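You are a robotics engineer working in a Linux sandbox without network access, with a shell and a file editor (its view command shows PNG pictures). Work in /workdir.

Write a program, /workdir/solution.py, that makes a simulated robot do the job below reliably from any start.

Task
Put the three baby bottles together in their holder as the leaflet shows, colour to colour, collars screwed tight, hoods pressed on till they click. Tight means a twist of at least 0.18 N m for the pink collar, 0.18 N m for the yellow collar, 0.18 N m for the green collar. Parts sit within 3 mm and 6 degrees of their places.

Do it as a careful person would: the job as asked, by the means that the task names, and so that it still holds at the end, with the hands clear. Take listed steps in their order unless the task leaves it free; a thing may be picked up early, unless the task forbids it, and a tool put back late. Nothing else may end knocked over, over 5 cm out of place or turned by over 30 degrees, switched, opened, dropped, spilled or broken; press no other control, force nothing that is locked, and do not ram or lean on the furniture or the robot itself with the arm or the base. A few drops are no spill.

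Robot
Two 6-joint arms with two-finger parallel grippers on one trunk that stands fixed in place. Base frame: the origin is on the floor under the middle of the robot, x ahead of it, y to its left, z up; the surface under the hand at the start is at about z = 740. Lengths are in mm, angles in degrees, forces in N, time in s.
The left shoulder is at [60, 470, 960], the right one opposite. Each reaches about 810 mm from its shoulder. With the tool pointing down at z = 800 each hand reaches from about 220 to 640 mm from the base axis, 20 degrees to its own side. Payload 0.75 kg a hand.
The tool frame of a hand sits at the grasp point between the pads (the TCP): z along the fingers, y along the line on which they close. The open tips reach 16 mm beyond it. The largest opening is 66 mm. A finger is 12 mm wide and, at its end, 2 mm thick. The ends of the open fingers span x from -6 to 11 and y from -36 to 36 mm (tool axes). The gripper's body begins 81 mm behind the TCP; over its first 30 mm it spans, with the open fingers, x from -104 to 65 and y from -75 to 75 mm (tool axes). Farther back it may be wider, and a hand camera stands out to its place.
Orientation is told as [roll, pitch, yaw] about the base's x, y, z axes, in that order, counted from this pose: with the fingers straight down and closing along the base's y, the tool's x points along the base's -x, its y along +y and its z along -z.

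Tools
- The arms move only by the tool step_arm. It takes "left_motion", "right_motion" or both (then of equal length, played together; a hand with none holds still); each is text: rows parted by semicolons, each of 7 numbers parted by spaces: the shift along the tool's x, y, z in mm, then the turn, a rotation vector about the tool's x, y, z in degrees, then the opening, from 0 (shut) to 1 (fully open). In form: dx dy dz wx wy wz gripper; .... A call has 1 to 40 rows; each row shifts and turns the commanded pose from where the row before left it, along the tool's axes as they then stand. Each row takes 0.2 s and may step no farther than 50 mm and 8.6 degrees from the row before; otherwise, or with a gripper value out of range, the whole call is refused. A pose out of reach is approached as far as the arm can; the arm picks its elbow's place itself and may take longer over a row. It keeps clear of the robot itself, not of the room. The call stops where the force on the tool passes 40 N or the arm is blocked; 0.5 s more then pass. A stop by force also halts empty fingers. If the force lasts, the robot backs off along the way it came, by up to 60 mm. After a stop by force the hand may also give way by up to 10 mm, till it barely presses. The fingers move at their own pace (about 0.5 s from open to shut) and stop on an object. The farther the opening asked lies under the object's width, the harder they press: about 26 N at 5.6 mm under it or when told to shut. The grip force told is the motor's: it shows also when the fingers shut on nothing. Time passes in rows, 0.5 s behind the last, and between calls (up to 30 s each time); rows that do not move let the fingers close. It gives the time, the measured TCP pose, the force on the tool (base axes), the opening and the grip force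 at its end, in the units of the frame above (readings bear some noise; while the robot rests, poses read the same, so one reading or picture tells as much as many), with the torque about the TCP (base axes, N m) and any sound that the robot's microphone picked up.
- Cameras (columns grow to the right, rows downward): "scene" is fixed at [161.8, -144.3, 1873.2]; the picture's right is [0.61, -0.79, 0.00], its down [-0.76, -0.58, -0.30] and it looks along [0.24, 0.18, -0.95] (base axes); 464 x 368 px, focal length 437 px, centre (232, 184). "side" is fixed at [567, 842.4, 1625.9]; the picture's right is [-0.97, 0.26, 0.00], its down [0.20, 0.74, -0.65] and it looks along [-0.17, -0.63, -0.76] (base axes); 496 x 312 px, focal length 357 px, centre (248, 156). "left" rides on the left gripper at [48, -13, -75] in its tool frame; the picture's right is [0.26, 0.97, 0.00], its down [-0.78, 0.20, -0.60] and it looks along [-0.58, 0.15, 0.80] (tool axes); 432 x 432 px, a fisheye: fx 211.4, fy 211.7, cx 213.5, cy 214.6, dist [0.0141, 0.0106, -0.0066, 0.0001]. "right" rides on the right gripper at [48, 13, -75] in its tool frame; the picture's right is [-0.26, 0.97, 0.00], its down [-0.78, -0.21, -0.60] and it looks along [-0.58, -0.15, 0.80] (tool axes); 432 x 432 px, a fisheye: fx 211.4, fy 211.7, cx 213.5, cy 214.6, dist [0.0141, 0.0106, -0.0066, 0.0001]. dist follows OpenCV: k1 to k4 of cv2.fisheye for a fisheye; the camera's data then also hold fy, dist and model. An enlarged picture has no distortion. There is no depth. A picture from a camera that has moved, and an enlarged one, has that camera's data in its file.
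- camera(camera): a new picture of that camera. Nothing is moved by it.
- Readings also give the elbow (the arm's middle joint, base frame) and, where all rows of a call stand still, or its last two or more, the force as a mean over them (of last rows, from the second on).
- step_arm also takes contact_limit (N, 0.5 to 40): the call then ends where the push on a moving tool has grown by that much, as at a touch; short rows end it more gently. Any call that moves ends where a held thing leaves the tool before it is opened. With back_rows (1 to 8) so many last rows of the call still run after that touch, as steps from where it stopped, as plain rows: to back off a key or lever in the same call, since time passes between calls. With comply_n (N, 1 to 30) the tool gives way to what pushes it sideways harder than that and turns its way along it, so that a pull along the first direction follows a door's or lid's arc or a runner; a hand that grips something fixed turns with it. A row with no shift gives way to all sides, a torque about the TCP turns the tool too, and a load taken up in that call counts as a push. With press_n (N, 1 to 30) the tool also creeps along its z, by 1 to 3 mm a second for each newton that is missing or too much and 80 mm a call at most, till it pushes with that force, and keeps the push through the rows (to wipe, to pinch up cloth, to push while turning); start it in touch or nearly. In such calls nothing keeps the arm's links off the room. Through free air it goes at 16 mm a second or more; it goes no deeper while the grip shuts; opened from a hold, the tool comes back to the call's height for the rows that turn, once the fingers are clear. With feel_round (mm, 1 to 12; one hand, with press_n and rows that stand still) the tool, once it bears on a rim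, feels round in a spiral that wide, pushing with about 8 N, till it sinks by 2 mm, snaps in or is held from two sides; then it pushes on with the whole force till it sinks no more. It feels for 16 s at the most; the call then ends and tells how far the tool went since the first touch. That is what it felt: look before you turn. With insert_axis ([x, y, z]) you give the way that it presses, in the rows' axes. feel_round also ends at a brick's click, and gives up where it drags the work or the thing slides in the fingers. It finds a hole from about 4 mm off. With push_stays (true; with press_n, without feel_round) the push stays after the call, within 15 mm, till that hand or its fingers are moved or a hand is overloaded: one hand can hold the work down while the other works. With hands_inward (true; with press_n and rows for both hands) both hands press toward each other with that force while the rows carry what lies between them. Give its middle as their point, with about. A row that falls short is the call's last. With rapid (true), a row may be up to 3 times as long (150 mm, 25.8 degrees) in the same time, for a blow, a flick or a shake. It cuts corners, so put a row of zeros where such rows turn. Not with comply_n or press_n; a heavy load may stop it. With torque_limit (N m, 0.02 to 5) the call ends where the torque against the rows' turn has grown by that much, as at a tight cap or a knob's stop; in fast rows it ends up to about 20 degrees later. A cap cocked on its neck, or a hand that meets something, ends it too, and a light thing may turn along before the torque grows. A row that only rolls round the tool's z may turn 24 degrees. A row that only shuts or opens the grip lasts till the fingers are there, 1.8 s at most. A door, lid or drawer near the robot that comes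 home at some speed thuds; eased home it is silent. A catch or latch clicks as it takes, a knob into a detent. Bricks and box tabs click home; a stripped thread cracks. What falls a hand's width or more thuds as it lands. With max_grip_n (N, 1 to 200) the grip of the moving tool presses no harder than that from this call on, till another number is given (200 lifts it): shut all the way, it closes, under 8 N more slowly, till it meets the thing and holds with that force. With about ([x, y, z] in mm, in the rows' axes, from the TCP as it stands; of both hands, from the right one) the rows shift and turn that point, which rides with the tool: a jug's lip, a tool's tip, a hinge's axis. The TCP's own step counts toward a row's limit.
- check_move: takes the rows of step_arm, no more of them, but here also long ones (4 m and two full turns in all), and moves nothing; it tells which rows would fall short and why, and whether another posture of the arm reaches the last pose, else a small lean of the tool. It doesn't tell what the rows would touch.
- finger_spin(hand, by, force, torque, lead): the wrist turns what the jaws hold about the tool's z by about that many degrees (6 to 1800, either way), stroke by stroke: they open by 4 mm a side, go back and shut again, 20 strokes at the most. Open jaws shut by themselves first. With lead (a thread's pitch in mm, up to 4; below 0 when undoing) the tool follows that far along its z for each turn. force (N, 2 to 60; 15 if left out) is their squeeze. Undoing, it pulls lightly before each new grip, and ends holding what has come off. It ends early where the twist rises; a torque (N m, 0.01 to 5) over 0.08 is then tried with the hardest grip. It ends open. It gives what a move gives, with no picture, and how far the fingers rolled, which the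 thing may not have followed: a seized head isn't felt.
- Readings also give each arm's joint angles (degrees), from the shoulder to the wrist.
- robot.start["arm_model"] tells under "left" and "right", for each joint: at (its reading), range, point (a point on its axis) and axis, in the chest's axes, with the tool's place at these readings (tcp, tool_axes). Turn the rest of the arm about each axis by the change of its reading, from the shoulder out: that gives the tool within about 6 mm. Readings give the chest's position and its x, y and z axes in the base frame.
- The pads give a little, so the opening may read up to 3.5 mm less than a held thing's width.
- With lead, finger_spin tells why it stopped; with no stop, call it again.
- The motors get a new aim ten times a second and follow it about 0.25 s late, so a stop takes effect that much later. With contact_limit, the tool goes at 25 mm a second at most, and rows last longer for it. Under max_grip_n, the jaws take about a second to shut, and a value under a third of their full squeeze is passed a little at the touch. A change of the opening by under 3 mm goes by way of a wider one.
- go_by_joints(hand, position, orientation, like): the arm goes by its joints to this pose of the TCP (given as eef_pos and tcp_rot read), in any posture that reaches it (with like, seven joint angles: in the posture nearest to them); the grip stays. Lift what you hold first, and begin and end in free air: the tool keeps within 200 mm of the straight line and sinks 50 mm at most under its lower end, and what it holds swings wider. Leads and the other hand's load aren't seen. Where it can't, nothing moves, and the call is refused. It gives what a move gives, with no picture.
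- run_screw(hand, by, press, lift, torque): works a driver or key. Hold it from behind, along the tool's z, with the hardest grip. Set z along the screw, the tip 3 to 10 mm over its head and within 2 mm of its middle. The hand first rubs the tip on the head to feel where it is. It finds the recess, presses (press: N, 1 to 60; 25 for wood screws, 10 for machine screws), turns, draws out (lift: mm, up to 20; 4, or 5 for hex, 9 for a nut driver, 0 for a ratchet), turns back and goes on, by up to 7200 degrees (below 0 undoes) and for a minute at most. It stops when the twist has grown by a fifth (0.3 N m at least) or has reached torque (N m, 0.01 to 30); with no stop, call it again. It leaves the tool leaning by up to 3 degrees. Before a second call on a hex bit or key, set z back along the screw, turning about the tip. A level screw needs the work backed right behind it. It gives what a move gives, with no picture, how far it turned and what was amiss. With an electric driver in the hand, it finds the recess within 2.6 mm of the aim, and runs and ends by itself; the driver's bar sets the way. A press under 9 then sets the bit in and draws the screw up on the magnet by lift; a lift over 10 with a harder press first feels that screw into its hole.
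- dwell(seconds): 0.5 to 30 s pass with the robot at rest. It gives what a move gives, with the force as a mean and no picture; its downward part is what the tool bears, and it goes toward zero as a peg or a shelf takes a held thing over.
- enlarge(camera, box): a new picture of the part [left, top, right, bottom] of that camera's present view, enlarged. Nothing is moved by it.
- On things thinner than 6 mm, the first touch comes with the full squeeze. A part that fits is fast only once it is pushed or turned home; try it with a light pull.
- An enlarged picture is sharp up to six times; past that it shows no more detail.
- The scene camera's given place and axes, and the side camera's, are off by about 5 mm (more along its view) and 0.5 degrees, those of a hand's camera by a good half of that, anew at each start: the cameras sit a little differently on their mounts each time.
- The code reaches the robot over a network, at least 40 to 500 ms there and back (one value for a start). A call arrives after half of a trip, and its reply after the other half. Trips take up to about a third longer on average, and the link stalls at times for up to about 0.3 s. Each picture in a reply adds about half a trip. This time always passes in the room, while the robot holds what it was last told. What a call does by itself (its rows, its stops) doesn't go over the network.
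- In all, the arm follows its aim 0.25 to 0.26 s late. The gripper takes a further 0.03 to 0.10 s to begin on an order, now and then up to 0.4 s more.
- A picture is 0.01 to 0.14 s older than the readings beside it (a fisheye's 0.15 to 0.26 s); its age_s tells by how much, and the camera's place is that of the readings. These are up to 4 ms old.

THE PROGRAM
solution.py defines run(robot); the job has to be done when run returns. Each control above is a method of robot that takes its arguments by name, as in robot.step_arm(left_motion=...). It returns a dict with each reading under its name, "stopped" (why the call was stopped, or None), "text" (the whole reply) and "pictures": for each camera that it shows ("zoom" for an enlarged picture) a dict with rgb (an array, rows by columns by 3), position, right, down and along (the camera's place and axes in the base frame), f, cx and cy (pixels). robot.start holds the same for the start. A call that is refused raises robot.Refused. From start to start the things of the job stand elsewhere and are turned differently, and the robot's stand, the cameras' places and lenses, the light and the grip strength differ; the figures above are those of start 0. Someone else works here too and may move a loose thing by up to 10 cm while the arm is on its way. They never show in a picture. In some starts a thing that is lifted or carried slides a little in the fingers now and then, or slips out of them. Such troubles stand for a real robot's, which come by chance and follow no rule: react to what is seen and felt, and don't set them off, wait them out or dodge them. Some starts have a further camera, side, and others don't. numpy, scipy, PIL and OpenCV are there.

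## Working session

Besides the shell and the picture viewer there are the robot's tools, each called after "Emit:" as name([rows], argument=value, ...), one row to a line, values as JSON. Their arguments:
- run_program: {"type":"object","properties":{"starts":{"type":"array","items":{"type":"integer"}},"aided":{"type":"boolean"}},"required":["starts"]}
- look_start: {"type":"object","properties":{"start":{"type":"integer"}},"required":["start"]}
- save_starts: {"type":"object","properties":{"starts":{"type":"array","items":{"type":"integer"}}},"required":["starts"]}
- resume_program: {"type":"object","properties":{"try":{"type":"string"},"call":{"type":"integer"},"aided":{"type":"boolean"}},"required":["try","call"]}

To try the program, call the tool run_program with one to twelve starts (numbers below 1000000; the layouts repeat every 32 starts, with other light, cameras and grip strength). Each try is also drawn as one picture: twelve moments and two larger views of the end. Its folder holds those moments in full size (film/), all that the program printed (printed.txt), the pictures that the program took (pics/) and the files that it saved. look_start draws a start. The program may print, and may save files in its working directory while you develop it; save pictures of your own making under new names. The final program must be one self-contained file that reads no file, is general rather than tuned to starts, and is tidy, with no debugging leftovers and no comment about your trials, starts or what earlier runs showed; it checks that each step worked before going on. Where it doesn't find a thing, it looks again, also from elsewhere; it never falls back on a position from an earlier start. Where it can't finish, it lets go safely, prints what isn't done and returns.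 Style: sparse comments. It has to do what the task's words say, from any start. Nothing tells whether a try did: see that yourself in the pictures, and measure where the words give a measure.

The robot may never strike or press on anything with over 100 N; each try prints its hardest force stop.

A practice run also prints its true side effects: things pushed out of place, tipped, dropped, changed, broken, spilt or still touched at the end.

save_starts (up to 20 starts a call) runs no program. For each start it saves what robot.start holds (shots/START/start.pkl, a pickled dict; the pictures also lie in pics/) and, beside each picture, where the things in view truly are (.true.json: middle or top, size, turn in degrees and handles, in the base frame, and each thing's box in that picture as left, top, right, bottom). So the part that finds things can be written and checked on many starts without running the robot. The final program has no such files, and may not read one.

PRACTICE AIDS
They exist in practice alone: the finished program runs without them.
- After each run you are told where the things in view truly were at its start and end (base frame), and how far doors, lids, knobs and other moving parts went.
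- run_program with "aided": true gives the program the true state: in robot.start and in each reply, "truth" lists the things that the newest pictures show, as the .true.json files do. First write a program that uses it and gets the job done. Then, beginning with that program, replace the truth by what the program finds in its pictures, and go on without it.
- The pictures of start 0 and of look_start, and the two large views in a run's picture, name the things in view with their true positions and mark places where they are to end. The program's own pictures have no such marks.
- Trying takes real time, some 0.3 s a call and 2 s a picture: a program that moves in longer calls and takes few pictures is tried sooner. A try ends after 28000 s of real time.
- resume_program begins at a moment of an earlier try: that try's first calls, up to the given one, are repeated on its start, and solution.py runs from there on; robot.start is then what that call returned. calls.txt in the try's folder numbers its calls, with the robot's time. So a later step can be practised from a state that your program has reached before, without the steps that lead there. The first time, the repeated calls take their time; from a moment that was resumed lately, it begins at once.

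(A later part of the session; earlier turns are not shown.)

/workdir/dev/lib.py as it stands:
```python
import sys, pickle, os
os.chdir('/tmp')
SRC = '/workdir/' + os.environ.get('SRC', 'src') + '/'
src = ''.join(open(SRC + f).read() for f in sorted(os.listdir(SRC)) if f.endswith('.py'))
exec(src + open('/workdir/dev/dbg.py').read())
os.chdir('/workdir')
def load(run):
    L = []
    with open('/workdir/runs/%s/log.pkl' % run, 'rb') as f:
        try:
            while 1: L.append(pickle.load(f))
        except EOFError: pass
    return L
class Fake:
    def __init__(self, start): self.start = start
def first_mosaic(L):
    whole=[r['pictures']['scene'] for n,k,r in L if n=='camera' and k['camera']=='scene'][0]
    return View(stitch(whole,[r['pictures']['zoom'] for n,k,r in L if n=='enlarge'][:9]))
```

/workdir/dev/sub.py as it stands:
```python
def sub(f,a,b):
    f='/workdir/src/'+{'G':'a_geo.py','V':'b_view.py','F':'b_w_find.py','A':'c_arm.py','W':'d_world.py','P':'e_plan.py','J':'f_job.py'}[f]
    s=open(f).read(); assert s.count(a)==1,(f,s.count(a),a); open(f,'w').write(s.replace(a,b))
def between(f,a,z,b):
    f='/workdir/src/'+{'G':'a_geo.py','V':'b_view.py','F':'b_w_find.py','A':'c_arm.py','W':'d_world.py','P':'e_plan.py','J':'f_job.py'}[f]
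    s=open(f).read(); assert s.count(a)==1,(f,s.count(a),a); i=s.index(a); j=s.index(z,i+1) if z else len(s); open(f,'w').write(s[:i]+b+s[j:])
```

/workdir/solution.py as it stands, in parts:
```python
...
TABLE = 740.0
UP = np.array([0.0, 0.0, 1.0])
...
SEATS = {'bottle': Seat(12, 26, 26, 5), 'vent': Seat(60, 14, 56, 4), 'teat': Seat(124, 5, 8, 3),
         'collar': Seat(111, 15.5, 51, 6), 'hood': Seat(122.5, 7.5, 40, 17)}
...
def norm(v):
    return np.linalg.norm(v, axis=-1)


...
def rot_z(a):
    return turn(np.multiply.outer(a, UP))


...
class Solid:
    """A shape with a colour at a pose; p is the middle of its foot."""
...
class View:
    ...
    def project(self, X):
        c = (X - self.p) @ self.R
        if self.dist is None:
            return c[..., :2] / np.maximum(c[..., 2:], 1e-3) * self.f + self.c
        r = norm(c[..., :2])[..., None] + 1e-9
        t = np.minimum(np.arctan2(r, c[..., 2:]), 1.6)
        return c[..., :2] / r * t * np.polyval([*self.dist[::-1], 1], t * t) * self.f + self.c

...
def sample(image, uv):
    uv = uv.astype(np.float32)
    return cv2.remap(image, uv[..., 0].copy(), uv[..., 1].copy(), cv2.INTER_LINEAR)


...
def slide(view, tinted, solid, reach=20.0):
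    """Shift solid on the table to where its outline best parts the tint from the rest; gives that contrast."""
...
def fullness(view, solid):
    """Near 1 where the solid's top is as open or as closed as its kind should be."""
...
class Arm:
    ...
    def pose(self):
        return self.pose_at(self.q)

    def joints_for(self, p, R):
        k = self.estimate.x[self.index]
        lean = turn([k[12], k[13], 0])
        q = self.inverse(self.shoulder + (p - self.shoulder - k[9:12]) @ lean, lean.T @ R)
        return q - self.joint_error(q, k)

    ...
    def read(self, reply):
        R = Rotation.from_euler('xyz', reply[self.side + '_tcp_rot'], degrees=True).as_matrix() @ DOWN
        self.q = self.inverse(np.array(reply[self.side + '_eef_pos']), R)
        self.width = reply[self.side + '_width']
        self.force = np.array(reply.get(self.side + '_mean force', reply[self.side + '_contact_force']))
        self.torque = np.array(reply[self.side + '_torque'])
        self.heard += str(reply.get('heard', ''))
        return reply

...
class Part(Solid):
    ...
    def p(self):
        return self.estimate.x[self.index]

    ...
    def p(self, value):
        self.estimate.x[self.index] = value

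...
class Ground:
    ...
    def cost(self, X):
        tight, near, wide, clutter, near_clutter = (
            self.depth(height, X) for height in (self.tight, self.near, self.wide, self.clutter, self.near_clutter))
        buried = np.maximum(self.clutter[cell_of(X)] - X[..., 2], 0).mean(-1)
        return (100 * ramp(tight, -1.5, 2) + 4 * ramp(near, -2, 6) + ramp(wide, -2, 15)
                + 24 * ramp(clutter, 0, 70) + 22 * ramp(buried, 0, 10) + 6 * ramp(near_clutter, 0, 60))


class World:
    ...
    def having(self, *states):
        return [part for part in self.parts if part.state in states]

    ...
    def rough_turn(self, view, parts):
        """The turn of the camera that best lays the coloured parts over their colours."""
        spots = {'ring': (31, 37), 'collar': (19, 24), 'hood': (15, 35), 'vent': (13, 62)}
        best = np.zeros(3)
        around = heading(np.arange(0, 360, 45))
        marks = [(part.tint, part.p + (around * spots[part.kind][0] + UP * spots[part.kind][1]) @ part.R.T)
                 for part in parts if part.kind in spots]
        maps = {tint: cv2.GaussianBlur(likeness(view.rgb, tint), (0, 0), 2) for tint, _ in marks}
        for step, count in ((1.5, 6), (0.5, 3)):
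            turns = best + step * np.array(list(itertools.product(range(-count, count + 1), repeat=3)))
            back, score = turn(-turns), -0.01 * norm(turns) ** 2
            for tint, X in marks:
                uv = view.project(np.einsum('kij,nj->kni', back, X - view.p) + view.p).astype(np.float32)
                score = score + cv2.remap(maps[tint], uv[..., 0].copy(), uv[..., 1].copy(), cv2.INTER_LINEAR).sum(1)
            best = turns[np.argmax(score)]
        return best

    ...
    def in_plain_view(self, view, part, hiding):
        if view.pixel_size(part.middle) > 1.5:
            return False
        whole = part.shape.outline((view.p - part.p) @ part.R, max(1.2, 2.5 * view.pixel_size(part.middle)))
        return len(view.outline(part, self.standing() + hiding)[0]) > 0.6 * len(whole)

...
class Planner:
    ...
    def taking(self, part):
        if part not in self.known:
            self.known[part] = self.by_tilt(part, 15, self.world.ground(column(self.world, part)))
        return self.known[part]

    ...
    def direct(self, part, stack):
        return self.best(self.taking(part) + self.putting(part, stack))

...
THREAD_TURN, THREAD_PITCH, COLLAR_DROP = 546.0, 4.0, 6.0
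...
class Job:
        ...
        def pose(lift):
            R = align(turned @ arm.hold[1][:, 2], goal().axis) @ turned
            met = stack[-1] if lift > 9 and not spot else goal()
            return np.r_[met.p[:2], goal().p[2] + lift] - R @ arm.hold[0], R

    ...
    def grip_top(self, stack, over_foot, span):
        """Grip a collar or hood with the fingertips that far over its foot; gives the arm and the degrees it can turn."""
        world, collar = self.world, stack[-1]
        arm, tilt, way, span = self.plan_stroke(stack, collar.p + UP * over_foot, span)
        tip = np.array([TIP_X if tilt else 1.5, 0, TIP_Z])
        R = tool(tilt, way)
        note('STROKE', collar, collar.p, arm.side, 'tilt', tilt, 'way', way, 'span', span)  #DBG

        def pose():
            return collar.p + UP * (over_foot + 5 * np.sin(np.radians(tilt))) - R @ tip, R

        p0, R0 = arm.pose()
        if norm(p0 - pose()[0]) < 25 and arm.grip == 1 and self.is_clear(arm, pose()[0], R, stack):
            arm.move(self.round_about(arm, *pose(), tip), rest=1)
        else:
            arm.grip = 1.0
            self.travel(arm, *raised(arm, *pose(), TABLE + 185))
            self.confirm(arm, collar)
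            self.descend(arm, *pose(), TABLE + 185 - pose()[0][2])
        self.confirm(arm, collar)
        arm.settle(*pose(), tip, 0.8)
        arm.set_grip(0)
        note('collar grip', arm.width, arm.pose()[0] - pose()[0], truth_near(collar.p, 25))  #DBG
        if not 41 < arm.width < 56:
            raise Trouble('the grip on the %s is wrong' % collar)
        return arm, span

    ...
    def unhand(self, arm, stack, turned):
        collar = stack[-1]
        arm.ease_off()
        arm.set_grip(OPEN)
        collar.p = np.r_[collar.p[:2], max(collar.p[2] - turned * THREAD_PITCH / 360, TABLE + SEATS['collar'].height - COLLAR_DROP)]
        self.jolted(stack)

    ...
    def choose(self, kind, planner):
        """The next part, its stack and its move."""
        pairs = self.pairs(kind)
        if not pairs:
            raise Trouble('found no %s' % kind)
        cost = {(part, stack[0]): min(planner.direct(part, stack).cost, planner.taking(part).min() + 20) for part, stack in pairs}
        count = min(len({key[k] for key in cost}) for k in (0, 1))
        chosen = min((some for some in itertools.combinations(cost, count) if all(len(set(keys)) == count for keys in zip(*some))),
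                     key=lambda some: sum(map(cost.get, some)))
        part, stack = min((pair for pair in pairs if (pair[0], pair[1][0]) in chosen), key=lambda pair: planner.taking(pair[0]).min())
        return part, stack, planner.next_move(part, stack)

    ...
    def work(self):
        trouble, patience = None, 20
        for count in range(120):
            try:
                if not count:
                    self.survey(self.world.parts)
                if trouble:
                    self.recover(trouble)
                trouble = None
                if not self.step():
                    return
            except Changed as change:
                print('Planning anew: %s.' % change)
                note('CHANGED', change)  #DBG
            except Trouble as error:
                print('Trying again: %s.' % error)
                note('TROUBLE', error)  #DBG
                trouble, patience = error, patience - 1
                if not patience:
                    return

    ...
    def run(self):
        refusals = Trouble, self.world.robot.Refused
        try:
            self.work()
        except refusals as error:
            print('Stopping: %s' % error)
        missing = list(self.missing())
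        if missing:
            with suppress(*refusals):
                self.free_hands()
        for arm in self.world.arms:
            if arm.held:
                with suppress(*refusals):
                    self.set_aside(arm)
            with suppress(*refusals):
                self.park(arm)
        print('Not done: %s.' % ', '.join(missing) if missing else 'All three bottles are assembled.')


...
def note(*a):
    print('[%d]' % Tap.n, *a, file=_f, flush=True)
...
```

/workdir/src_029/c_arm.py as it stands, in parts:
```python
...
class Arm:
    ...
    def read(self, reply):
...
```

```bash
cd /workdir; cat dev/dbg.py dev/main_dbg.py; cat dev/tight.py; ls runs/029_start103 | head; head -5 runs/029_start103/calls.txt | cut -c1-300
```

```text
import pickle, time
LOG = []
_f = open('trace.txt', 'w')
np.set_printoptions(precision=1, suppress=True, linewidth=200)
def note(*a):
    print('[%d]' % Tap.n, *a, file=_f, flush=True)
class Tap:
    n = 0
    truth = None
    replay = None
    def __init__(self, robot):
        self._r = robot; self.start = robot.start; self.Refused = robot.Refused; self._old = []
        if Tap.replay:
            with open('/workdir/runs/%s/log.pkl' % Tap.replay[0], 'rb') as f:
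                self._old = [pickle.load(f) for _ in range(Tap.replay[1] + 1)]
            self.start = self._old.pop(0)[2]
        Tap.truth = self.start.get('truth')
        self._log = open('log.pkl', 'wb'); pickle.dump(('start', {}, self.start), self._log)
    def __getattr__(self, name):
        def call(**k):
            if self._old:
                n0, k0, r = self._old.pop(0); assert n0 == name, (n0, name, Tap.n)
            else:
                r = getattr(self._r, name)(**k)
            Tap.n += 1
            if r.get('truth'): Tap.truth = r['truth']
            pickle.dump((name, k, r), self._log); self._log.flush()
            odd = [l for l in r['text'].split('\n') if not l.startswith(('t:', 'left_', 'right_', 'chest', 'left joints', 'right joints', 'taken', 'stops so far')) and 'it has an f' not in l]
            if odd: note('  >>', name, ' | '.join(odd))
            return r
        return call
def true_solids(truth=None):
    out = []
    for t in truth or Tap.truth:
        n = t['name']; c = np.array(t['centre'], float); col = n.replace('-', ' ').split()[0]
        if 'holder' in n:
            out += [Solid('ring', col, c - [0, 0, 19] + heading(t['yaw']) * k * RING_PITCH) for col, k in (('pink', -1), ('yellow', 0), ('green', 1))]
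            continue
        kind = ([k for k in SHAPES if k in n and k != 'plate'] or [None])[0]
        if kind is None or 'brush' in n or 'rack' in n: continue
        s = Solid(kind, col if col in COLOURS else None, c - UP * SHAPES[kind].height / 2); s.tilt = t['tilt']; s.yaw = t['yaw']; out.append(s)
    for s in out:
        if abs(s.p[2] - TABLE) < 0.8: s.p[2] = TABLE
    return out
def truth_near(p, r=45):
    return ' '.join('%s(%d %d %d y%d t%d)' % (t['name'].split()[-1][:3], *t['centre'][:2], t['foot_top_z'][0], t['yaw'], t['tilt']) for t in Tap.truth or [] if norm(np.array(t['centre'][:2]) - p[:2]) < r)
def sketch(view, solids, name, scale=2):
    if Tap.replay and Tap.n <= Tap.replay[1]: return
    im = cv2.resize((view.rgb[..., ::-1] ** 0.8 * 255).astype(np.uint8), None, fx=scale, fy=scale, interpolation=cv2.INTER_CUBIC)
    b = cv2.resize(view.blind, None, fx=scale, fy=scale, interpolation=cv2.INTER_NEAREST)
    im[cv2.morphologyEx(b, cv2.MORPH_GRADIENT, np.ones((2, 2))) > 0] = (90, 0, 90)
    for s in solids:
        for u in view.outline(s, solids)[1]:
            cv2.circle(im, tuple(np.round((u + 0.5) * scale - 0.5).astype(int)), 1, (255, 255, 0) if s.kind != 'vent' else (0, 0, 255), -1)
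    cv2.imwrite('v%04d_%s.jpg' % (Tap.n, name.replace(' ', '_')), im)


def run(robot):
    import traceback
    try:
        Job(Tap(robot)).run()
    except Exception as e:
        note('CRASH', traceback.format_exc())
        print('CRASH', repr(e)[:200])
exec(open('/workdir/dev/lib.py').read())
import re,glob
for run in sys.argv[1:]:
    L=load(run); st=None; out=[]
    def tr(i,name,near):
        for j in range(i,i-12,-1):
            for t in L[j][2].get('truth') or []:
                if name in t['name'] and norm(np.array(t['centre'][:2])-near)<(140 if name=='holder' else 30): return t
    for l in open('runs/%s/trace.txt'%run):
        m=re.match(r'\[(\d+)\] +(.*)',l)
        if not m: continue
        n,l=int(m[1]),m[2]; v=[float(x) for x in re.findall(r'-?\d+\.?\d*',l)]
        if l.startswith('STROKE'): st=v; side='left' if 'left' in l else 'right'; pressed=None; first=True
        if l.startswith('pressed'): pressed=v
        if l.startswith('twist') and pressed:
            rad=heading(bearing(np.array(st[:3])-[60,470 if side=='left' else -470,0])); M=np.array([rad,np.cross(UP,rad),UP]); xy=np.array(st[:2])
            d=lambda a,b:(b['yaw']-a['yaw']+180)%360-180 if a and b else 99
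            h0,h1,b0,b1,c0,c1=[tr(i,k,xy) for k in('holder','feeding','collar') for i in(n-1,n)]
            if first: out.append('\n  %d %s%d q3=%d'%(n,side[0],st[3],L[n][2][side+'_joint angles'][3]))
            f=M@pressed[1:4]; s=M@v[8:11]; first=False
            out.append('|F%d,%d,%d %d°%s d%.0f,%.0f c%d b%d h%d t%d/%d'%(*f,v[1],'T' if 'torque' in l else 'F' if 'stopped' in l else '-',*s[:2],-d(c0,c1),-d(b0,b1),-d(h0,h1),b1['tilt'],h1['tilt'] if h1 else -1))
    print(run[4:],*out)
calls.txt
film
film.png
log.pkl
pics
printed.txt
solution.py
trace.txt
v0013_scene.jpg
v0015_right.jpg
1 8.8 s step_arm
2 10.0 s step_arm
3 15.4 s step_arm
4 15.5 s camera
5 15.7 s enlarge
```

```bash
cd /workdir; export OMP_NUM_THREADS=1 OPENBLAS_NUM_THREADS=1; cat > dev/turns.py <<'E'
# total true turn of each collar against its bottle (mod 360), from first stroke to the end; worst true tilts
exec(open('/workdir/dev/lib.py').read())
import re
for run in sys.argv[1:]:
    L=load(run); first={}; last={}
    for l in open('runs/%s/trace.txt'%run):
        m=re.match(r'\[(\d+)\] +STROKE (\w+) collar',l)
        if m: first.setdefault(m[2],int(m[1])); last[m[2]]=int(m[1])
    def rel(i,c,step):
        y={}
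        while len(y)<2 and 0<=i<len(L):
            for t in L[i][2].get('truth') or []:
                if t['name'].startswith(c) and ('collar' in t['name'] or 'feeding' in t['name']): y.setdefault('collar' in t['name'],t['yaw'])
            i+=step
        return y[False]-y[True]
    out=[]
    for c in first:
        end=[int(re.match(r'\[(\d+)\]',l)[1]) for l in open('runs/%s/trace.txt'%run) if 'inspect %s collar'%c in l][-1]
        tilt=max(t['tilt'] for i in range(first[c],end) for t in L[i][2].get('truth') or [] if t['name'].startswith(c) and 'feeding' in t['name'])
        ht=max([t['tilt'] for i in range(first[c],end) for t in L[i][2].get('truth') or [] if 'holder' in t['name']]+[0])
        out.append('%s %d tilt %d/%d'%(c[0],(rel(end,c,-1)-rel(first[c],c,-1))%360+360,tilt,ht))
    print(run,' | '.join(out))
E
python3 dev/turns.py $(cd runs; ls -d 029_*); grep -h "twist" runs/029_start*/trace.txt | grep -c "stopped in"; grep -h ">>" runs/029_start*/trace.txt | sed -E 's/\[[0-9]+\] +//; s/row [0-9]+/row N/' | cut -c1-110 | sort | uniq -c | sort -rn | head
```

```text
029_start101 p 546 tilt 0/0 | g 548 tilt 1/0 | y 547 tilt 1/0
029_start103 p 547 tilt 2/0 | y 548 tilt 3/0 | g 547 tilt 1/0
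029_start104 g 547 tilt 3/0 | y 547 tilt 1/0 | p 547 tilt 1/0
029_start108 p 548 tilt 1/0 | g 547 tilt 2/0 | y 547 tilt 1/0
029_start109 p 549 tilt 0/0 | g 547 tilt 1/0 | y 548 tilt 0/0
029_start133 p 546 tilt 0/0 | g 548 tilt 2/0 | y 548 tilt 1/0
029_start71 y 547 tilt 2/0 | p 548 tilt 2/0 | g 546 tilt 2/0
029_start72 g 549 tilt 4/0 | y 547 tilt 2/0 | p 547 tilt 1/0
029_start76 g 547 tilt 2/0 | p 547 tilt 1/0 | y 547 tilt 2/0
029_start78 p 548 tilt 1/0 | y 547 tilt 1/0 | g 548 tilt 1/0
029_start96 g 547 tilt 1/0 | p 549 tilt 0/0 | y 548 tilt 0/0
029_start98 y 547 tilt 0/0 | g 547 tilt 0/0 | p 548 tilt 1/0
72
     70 >> step_arm stopped in row N (left hand): the torque grew by the amount asked; the commanded pose is now the m
     36 >> step_arm heard: snap
      2 >> step_arm stopped in row N (right hand): the torque grew by the amount asked; the commanded pose is now the 
      1 >> step_arm stopped in row N (left hand): the held thing left the tool; the commanded pose is now the measured
```

```bash
cd /workdir; python3 - <<'E'
exec(open('dev/sub.py').read())
sub('J', "            except Trouble as error:\n                print('Trying again", "            except (Trouble, self.world.robot.Refused) as error:\n                print('Trying again")
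sub('J', """        refusals = Trouble, self.world.robot.Refused
        try:
            self.work()
        except refusals as error:
            print('Stopping: %s' % error)
""", """        refusals = Trouble, self.world.robot.Refused
        try:
            self.work()
        except Exception as error:
            print('Stopping: %r' % error)
            import traceback; note('CRASH', traceback.format_exc())  #DBG
""")
E
cat > dev/final.sh <<'E'
#!/bin/bash
cd /workdir
(cat src/*.py | grep -v '#DBG$'; printf '\n\ndef run(robot):\n    Job(robot).run()\n') > solution.py; python3 -m py_compile solution.py
E
chmod +x dev/final.sh; dev/final.sh; wc solution.py; grep -nE "note\(|truth|sketch|DBG|open\(|pickle" solution.py; python3 -m pyflakes solution.py 2>&1 | head; awk 'length>125{print FILENAME":"NR": "length}' solution.py | wc -l; awk 'length>125{print NR": "$0}' solution.py; grep -n "#" solution.py
```

```text
 1945 11599 93169 solution.py
python3.13: No module named pyflakes
11
478:                 found.append((shown * support * np.sqrt(max(slide(view, tinted, solid, 0), 0)) * fullness(view, solid), solid))
666:                           np.c_[np.radians(np.cross(level, eye - self.shoulder)), level], np.c_[R.T, none], np.c_[none, R.T]])
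683:             corners = [(x, side * (self.width / 2 + t), z) for z, lo, hi, thick in pair for x in (lo, hi) for t in (0, thick)]
951:         return [Solid('plate', None, centre + along * a + np.cross(UP, along) * b) for a in np.linspace(-115, 115, 9) for b in (-28, 28)]
959:         return [Solid(kind, None, stack[0].p + UP * SEATS[kind].height) for stack in self.stacks for kind in ('bottle', 'hood')]
1088:         missed = [part for part in self.having('loose') if view.support.get(part, 1) < 0.25 and self.in_plain_view(view, part, hiding)]
1728:         return lambda a, drop=0: arm.joints_for(centre + rot_z(-a) @ (p - centre) - np.multiply.outer(drop, UP), rot_z(-a) @ R)
1742:         collar.p = np.r_[collar.p[:2], max(collar.p[2] - turned * THREAD_PITCH / 360, TABLE + SEATS['collar'].height - COLLAR_DROP)]
1802:         cost = {(part, stack[0]): min(planner.direct(part, stack).cost, planner.taking(part).min() + 20) for part, stack in pairs}
1804:         chosen = min((some for some in itertools.combinations(cost, count) if all(len(set(keys)) == count for keys in zip(*some))),
1806:         part, stack = min((pair for pair in pairs if (pair[0], pair[1][0]) in chosen), key=lambda pair: planner.taking(pair[0]).min())
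18:# Where a part is gripped: height over its foot, radius there, and how far the fingertips reach past that point.
22:# Where it goes: its foot over the table, how far above that it enters and is clear, and the push that seats it.
28:# ---------------------------------------------------------------- geometry
191:# ---------------------------------------------------------------- pictures
201:    S = S * (1 - 0.5 * ramp(c.max(-1), 0.85, 1.0))  # colours fade where they are overexposed
370:# ---------------------------------------------------------------- finding things
529:# ---------------------------------------------------------------- arms
534:STIFFNESS = np.array([0.75, 4.63, 3.96, 1.36, 0.65, 0.18])  # N m per degree
565:# z, least x, greatest x and thickness along a finger
590:        # joint offsets, sag, base shift and lean, camera shift and turn
600:    # kinematics as the motors read them
626:    # kinematics as they truly are
698:    # motion
722:        # the joints wander round a centre, so after a short move only part of a miss is lasting
812:# ---------------------------------------------------------------- what stands where
814:# Ways in which a part may have moved between the pads: along the tool's x and z, and round its y.
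1114:        # a pose that hides a part of the outline must not gain by that
1158:# ---------------------------------------------------------------- planning
1345:# ---------------------------------------------------------------- the job
1358:        self.fast = set()  # collars that are tight and hoods that have clicked
1364:    # getting about
1402:    # finding the parts
1460:    # taking and putting
1579:            # a part that is nearly home may already hold on to the bottle, so it isn't lifted far again
1659:    # screwing
1787:    # the order of work
```

```bash
cd /workdir; python3 - <<'E'
exec(open('dev/sub.py').read())
sub('F', """                found.append((shown * support * np.sqrt(max(slide(view, tinted, solid, 0), 0)) * fullness(view, solid), solid))
""", """                contrast = max(slide(view, tinted, solid, 0), 0)
                found.append((shown * support * np.sqrt(contrast) * fullness(view, solid), solid))
""")
sub('A', """                          np.c_[np.radians(np.cross(level, eye - self.shoulder)), level], np.c_[R.T, none], np.c_[none, R.T]])
""", """                          np.c_[np.radians(np.cross(level, eye - self.shoulder)), level],
                          np.c_[R.T, none], np.c_[none, R.T]])
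""")
sub('A', """            corners = [(x, side * (self.width / 2 + t), z) for z, lo, hi, thick in pair for x in (lo, hi) for t in (0, thick)]
""", """            corners = [(x, side * (self.width / 2 + t), z)
                       for z, lo, hi, thick in pair for x in (lo, hi) for t in (0, thick)]
""")
sub('W', """        return [Solid('plate', None, centre + along * a + np.cross(UP, along) * b) for a in np.linspace(-115, 115, 9) for b in (-28, 28)]
""", """        return [Solid('plate', None, centre + along * a + np.cross(UP, along) * b)
                for a in np.linspace(-115, 115, 9) for b in (-28, 28)]
""")
sub('W', """        return [Solid(kind, None, stack[0].p + UP * SEATS[kind].height) for stack in self.stacks for kind in ('bottle', 'hood')]
""", """        return [Solid(kind, None, stack[0].p + UP * SEATS[kind].height)
                for stack in self.stacks for kind in ('bottle', 'hood')]
""")
sub('W', """        missed = [part for part in self.having('loose') if view.support.get(part, 1) < 0.25 and self.in_plain_view(view, part, hiding)]
""", """        missed = [part for part in self.having('loose')
                  if view.support.get(part, 1) < 0.25 and self.in_plain_view(view, part, hiding)]
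""")
sub('W', """                uv = view.project(np.einsum('kij,nj->kni', back, X - view.p) + view.p).astype(np.float32)
                score = score + cv2.remap(maps[tint], uv[..., 0].copy(), uv[..., 1].copy(), cv2.INTER_LINEAR).sum(1)
""", """                uv = view.project(np.einsum('kij,nj->kni', back, X - view.p) + view.p)
                score = score + sample(maps[tint], uv).sum(1)
""")
sub('J', """        return lambda a, drop=0: arm.joints_for(centre + rot_z(-a) @ (p - centre) - np.multiply.outer(drop, UP), rot_z(-a) @ R)
""", """
        def circle(degrees, drop=0):
            turned = rot_z(-degrees)
            return arm.joints_for(centre + turned @ (p - centre) - np.multiply.outer(drop, UP), turned @ R)

        return circle
""")
sub('J', """        collar.p = np.r_[collar.p[:2], max(collar.p[2] - turned * THREAD_PITCH / 360, TABLE + SEATS['collar'].height - COLLAR_DROP)]
""", """        lowest = TABLE + SEATS['collar'].height - COLLAR_DROP
        collar.p = np.r_[collar.p[:2], max(collar.p[2] - turned * THREAD_PITCH / 360, lowest)]
""")
between('J', "        cost = {(part, stack[0]): min(planner.direct", "        return part, stack, planner.next_move", """        cost = {(part, stack[0]): min(planner.direct(part, stack).cost, planner.taking(part).min() + 20)
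                for part, stack in pairs}
        count = min(len({key[k] for key in cost}) for k in (0, 1))
        matchings = [some for some in itertools.combinations(cost, count)
                     if all(len(set(keys)) == count for keys in zip(*some))]
        chosen = min(matchings, key=lambda some: sum(map(cost.get, some)))
        part, stack = min((pair for pair in pairs if (pair[0], pair[1][0]) in chosen),
                          key=lambda pair: planner.taking(pair[0]).min())
""")
E
dev/final.sh; python3 - <<'E'
import ast,re,collections
s=open('/workdir/solution.py').read(); t=ast.parse(s)
words=collections.Counter(re.findall(r'\w+',s))
for n in ast.walk(t):
    if isinstance(n,(ast.FunctionDef,ast.ClassDef)) and words[n.name]<2: print('unused def',n.name)
    if isinstance(n,ast.FunctionDef):
        st={x.id for x in ast.walk(n) if isinstance(x,ast.Name) and isinstance(x.ctx,ast.Store)}|{a.arg for a in n.args.args}
        ld={x.id for x in ast.walk(n) if isinstance(x,ast.Name) and isinstance(x.ctx,ast.Load)}
        if st-ld-{'_','self'}: print(n.name,st-ld-{'_','self'})
for n in t.body:
    if isinstance(n,ast.Assign):
        for x in ast.walk(n.targets[0]):
            if isinstance(x,ast.Name) and words[x.id]<2: print('unused',x.id)
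st=collections.Counter(n.attr for n in ast.walk(t) if isinstance(n,ast.Attribute) and isinstance(n.ctx,ast.Store)); ld={n.attr for n in ast.walk(t) if isinstance(n,ast.Attribute) and isinstance(n.ctx,ast.Load)}
print('attrs never read',set(st)-ld)
E
```

```text
unused def __str__
grip_top {'world', 'R0'}
attrs never read {'torque'}
```

```bash
cd /workdir; python3 - <<'E'
exec(open('dev/sub.py').read())
sub('J', "        world, collar = self.world, stack[-1]\n        arm, tilt, way, span", "        collar = stack[-1]\n        arm, tilt, way, span")
sub('J', "        p0, R0 = arm.pose()\n        if norm(p0 - pose()[0]) < 25 and", "        if norm(arm.pose()[0] - pose()[0]) < 25 and")
sub('A', "        self.torque = np.array(reply[self.side + '_torque'])\n", "        self.torque = np.array(reply[self.side + '_torque'])  #DBG\n")
E
export OMP_NUM_THREADS=1 OPENBLAS_NUM_THREADS=1; (python3 dev/fake.py 3 2>&1 | uniq -c | tail -20) & (python3 dev/fake.py 13 2>&1 | uniq -c | tail -20); wait; dev/final.sh; cp -r src src_030; cp solution.py src_030/final.txt; tail -32 solution.py
```

```text
      1 All three bottles are assembled.
      1 3 18 [6, 6, 6] calls 326 pics 105 sim 844s cpu 66s {} bL0 bL0 bL0 vL0 vL0 vL18 tL0 tR0 ^ tL0 tL24 cL6 (L0:290) (L0:246) (L0:70) cL0 (L0:290) (L0:246) (L0:70) cR30 ^ cL0 (L0:290) (L0:246) (L0:70) hL12 hL6 hL24
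      1 All three bottles are assembled.
      1 13 18 [6, 6, 6] calls 369 pics 112 sim 991s cpu 74s {} bL0 bL0 bL6 vL0 vL0 vL51 tL18 tL18 tR18 cL0 (L0:290) (L0:245) (L0:70) cR0 ^ cL0 (L0:290) (L0:245) (L0:70) cR0 ^ cL6 (L0:290) (L6:245) (L6:70) hR0 ^ hL0 hR12 ^ hL0 hR36
                print('Trying again: %s.' % error)
                trouble, patience = error, patience - 1
                if not patience:
                    return

    def missing(self):
        for stack in self.world.stacks:
            if len(stack) > 4 and stack[-1] not in self.fast:
                yield ('tightening the %s' if len(stack) == 5 else 'pressing the %s on till it clicks') % stack[-1]
            yield from ('fitting the %s %s' % (stack[0].colour, kind) for kind in ORDER[len(stack) - 1:])

    def run(self):
        refusals = Trouble, self.world.robot.Refused
        try:
            self.work()
        except Exception as error:
            print('Stopping: %r' % error)
        missing = list(self.missing())
        if missing:
            with suppress(*refusals):
                self.free_hands()
        for arm in self.world.arms:
            if arm.held:
                with suppress(*refusals):
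                    self.set_aside(arm)
            with suppress(*refusals):
                self.park(arm)
        print('Not done: %s.' % ', '.join(missing) if missing else 'All three bottles are assembled.')


def run(robot):
    Job(robot).run()
```

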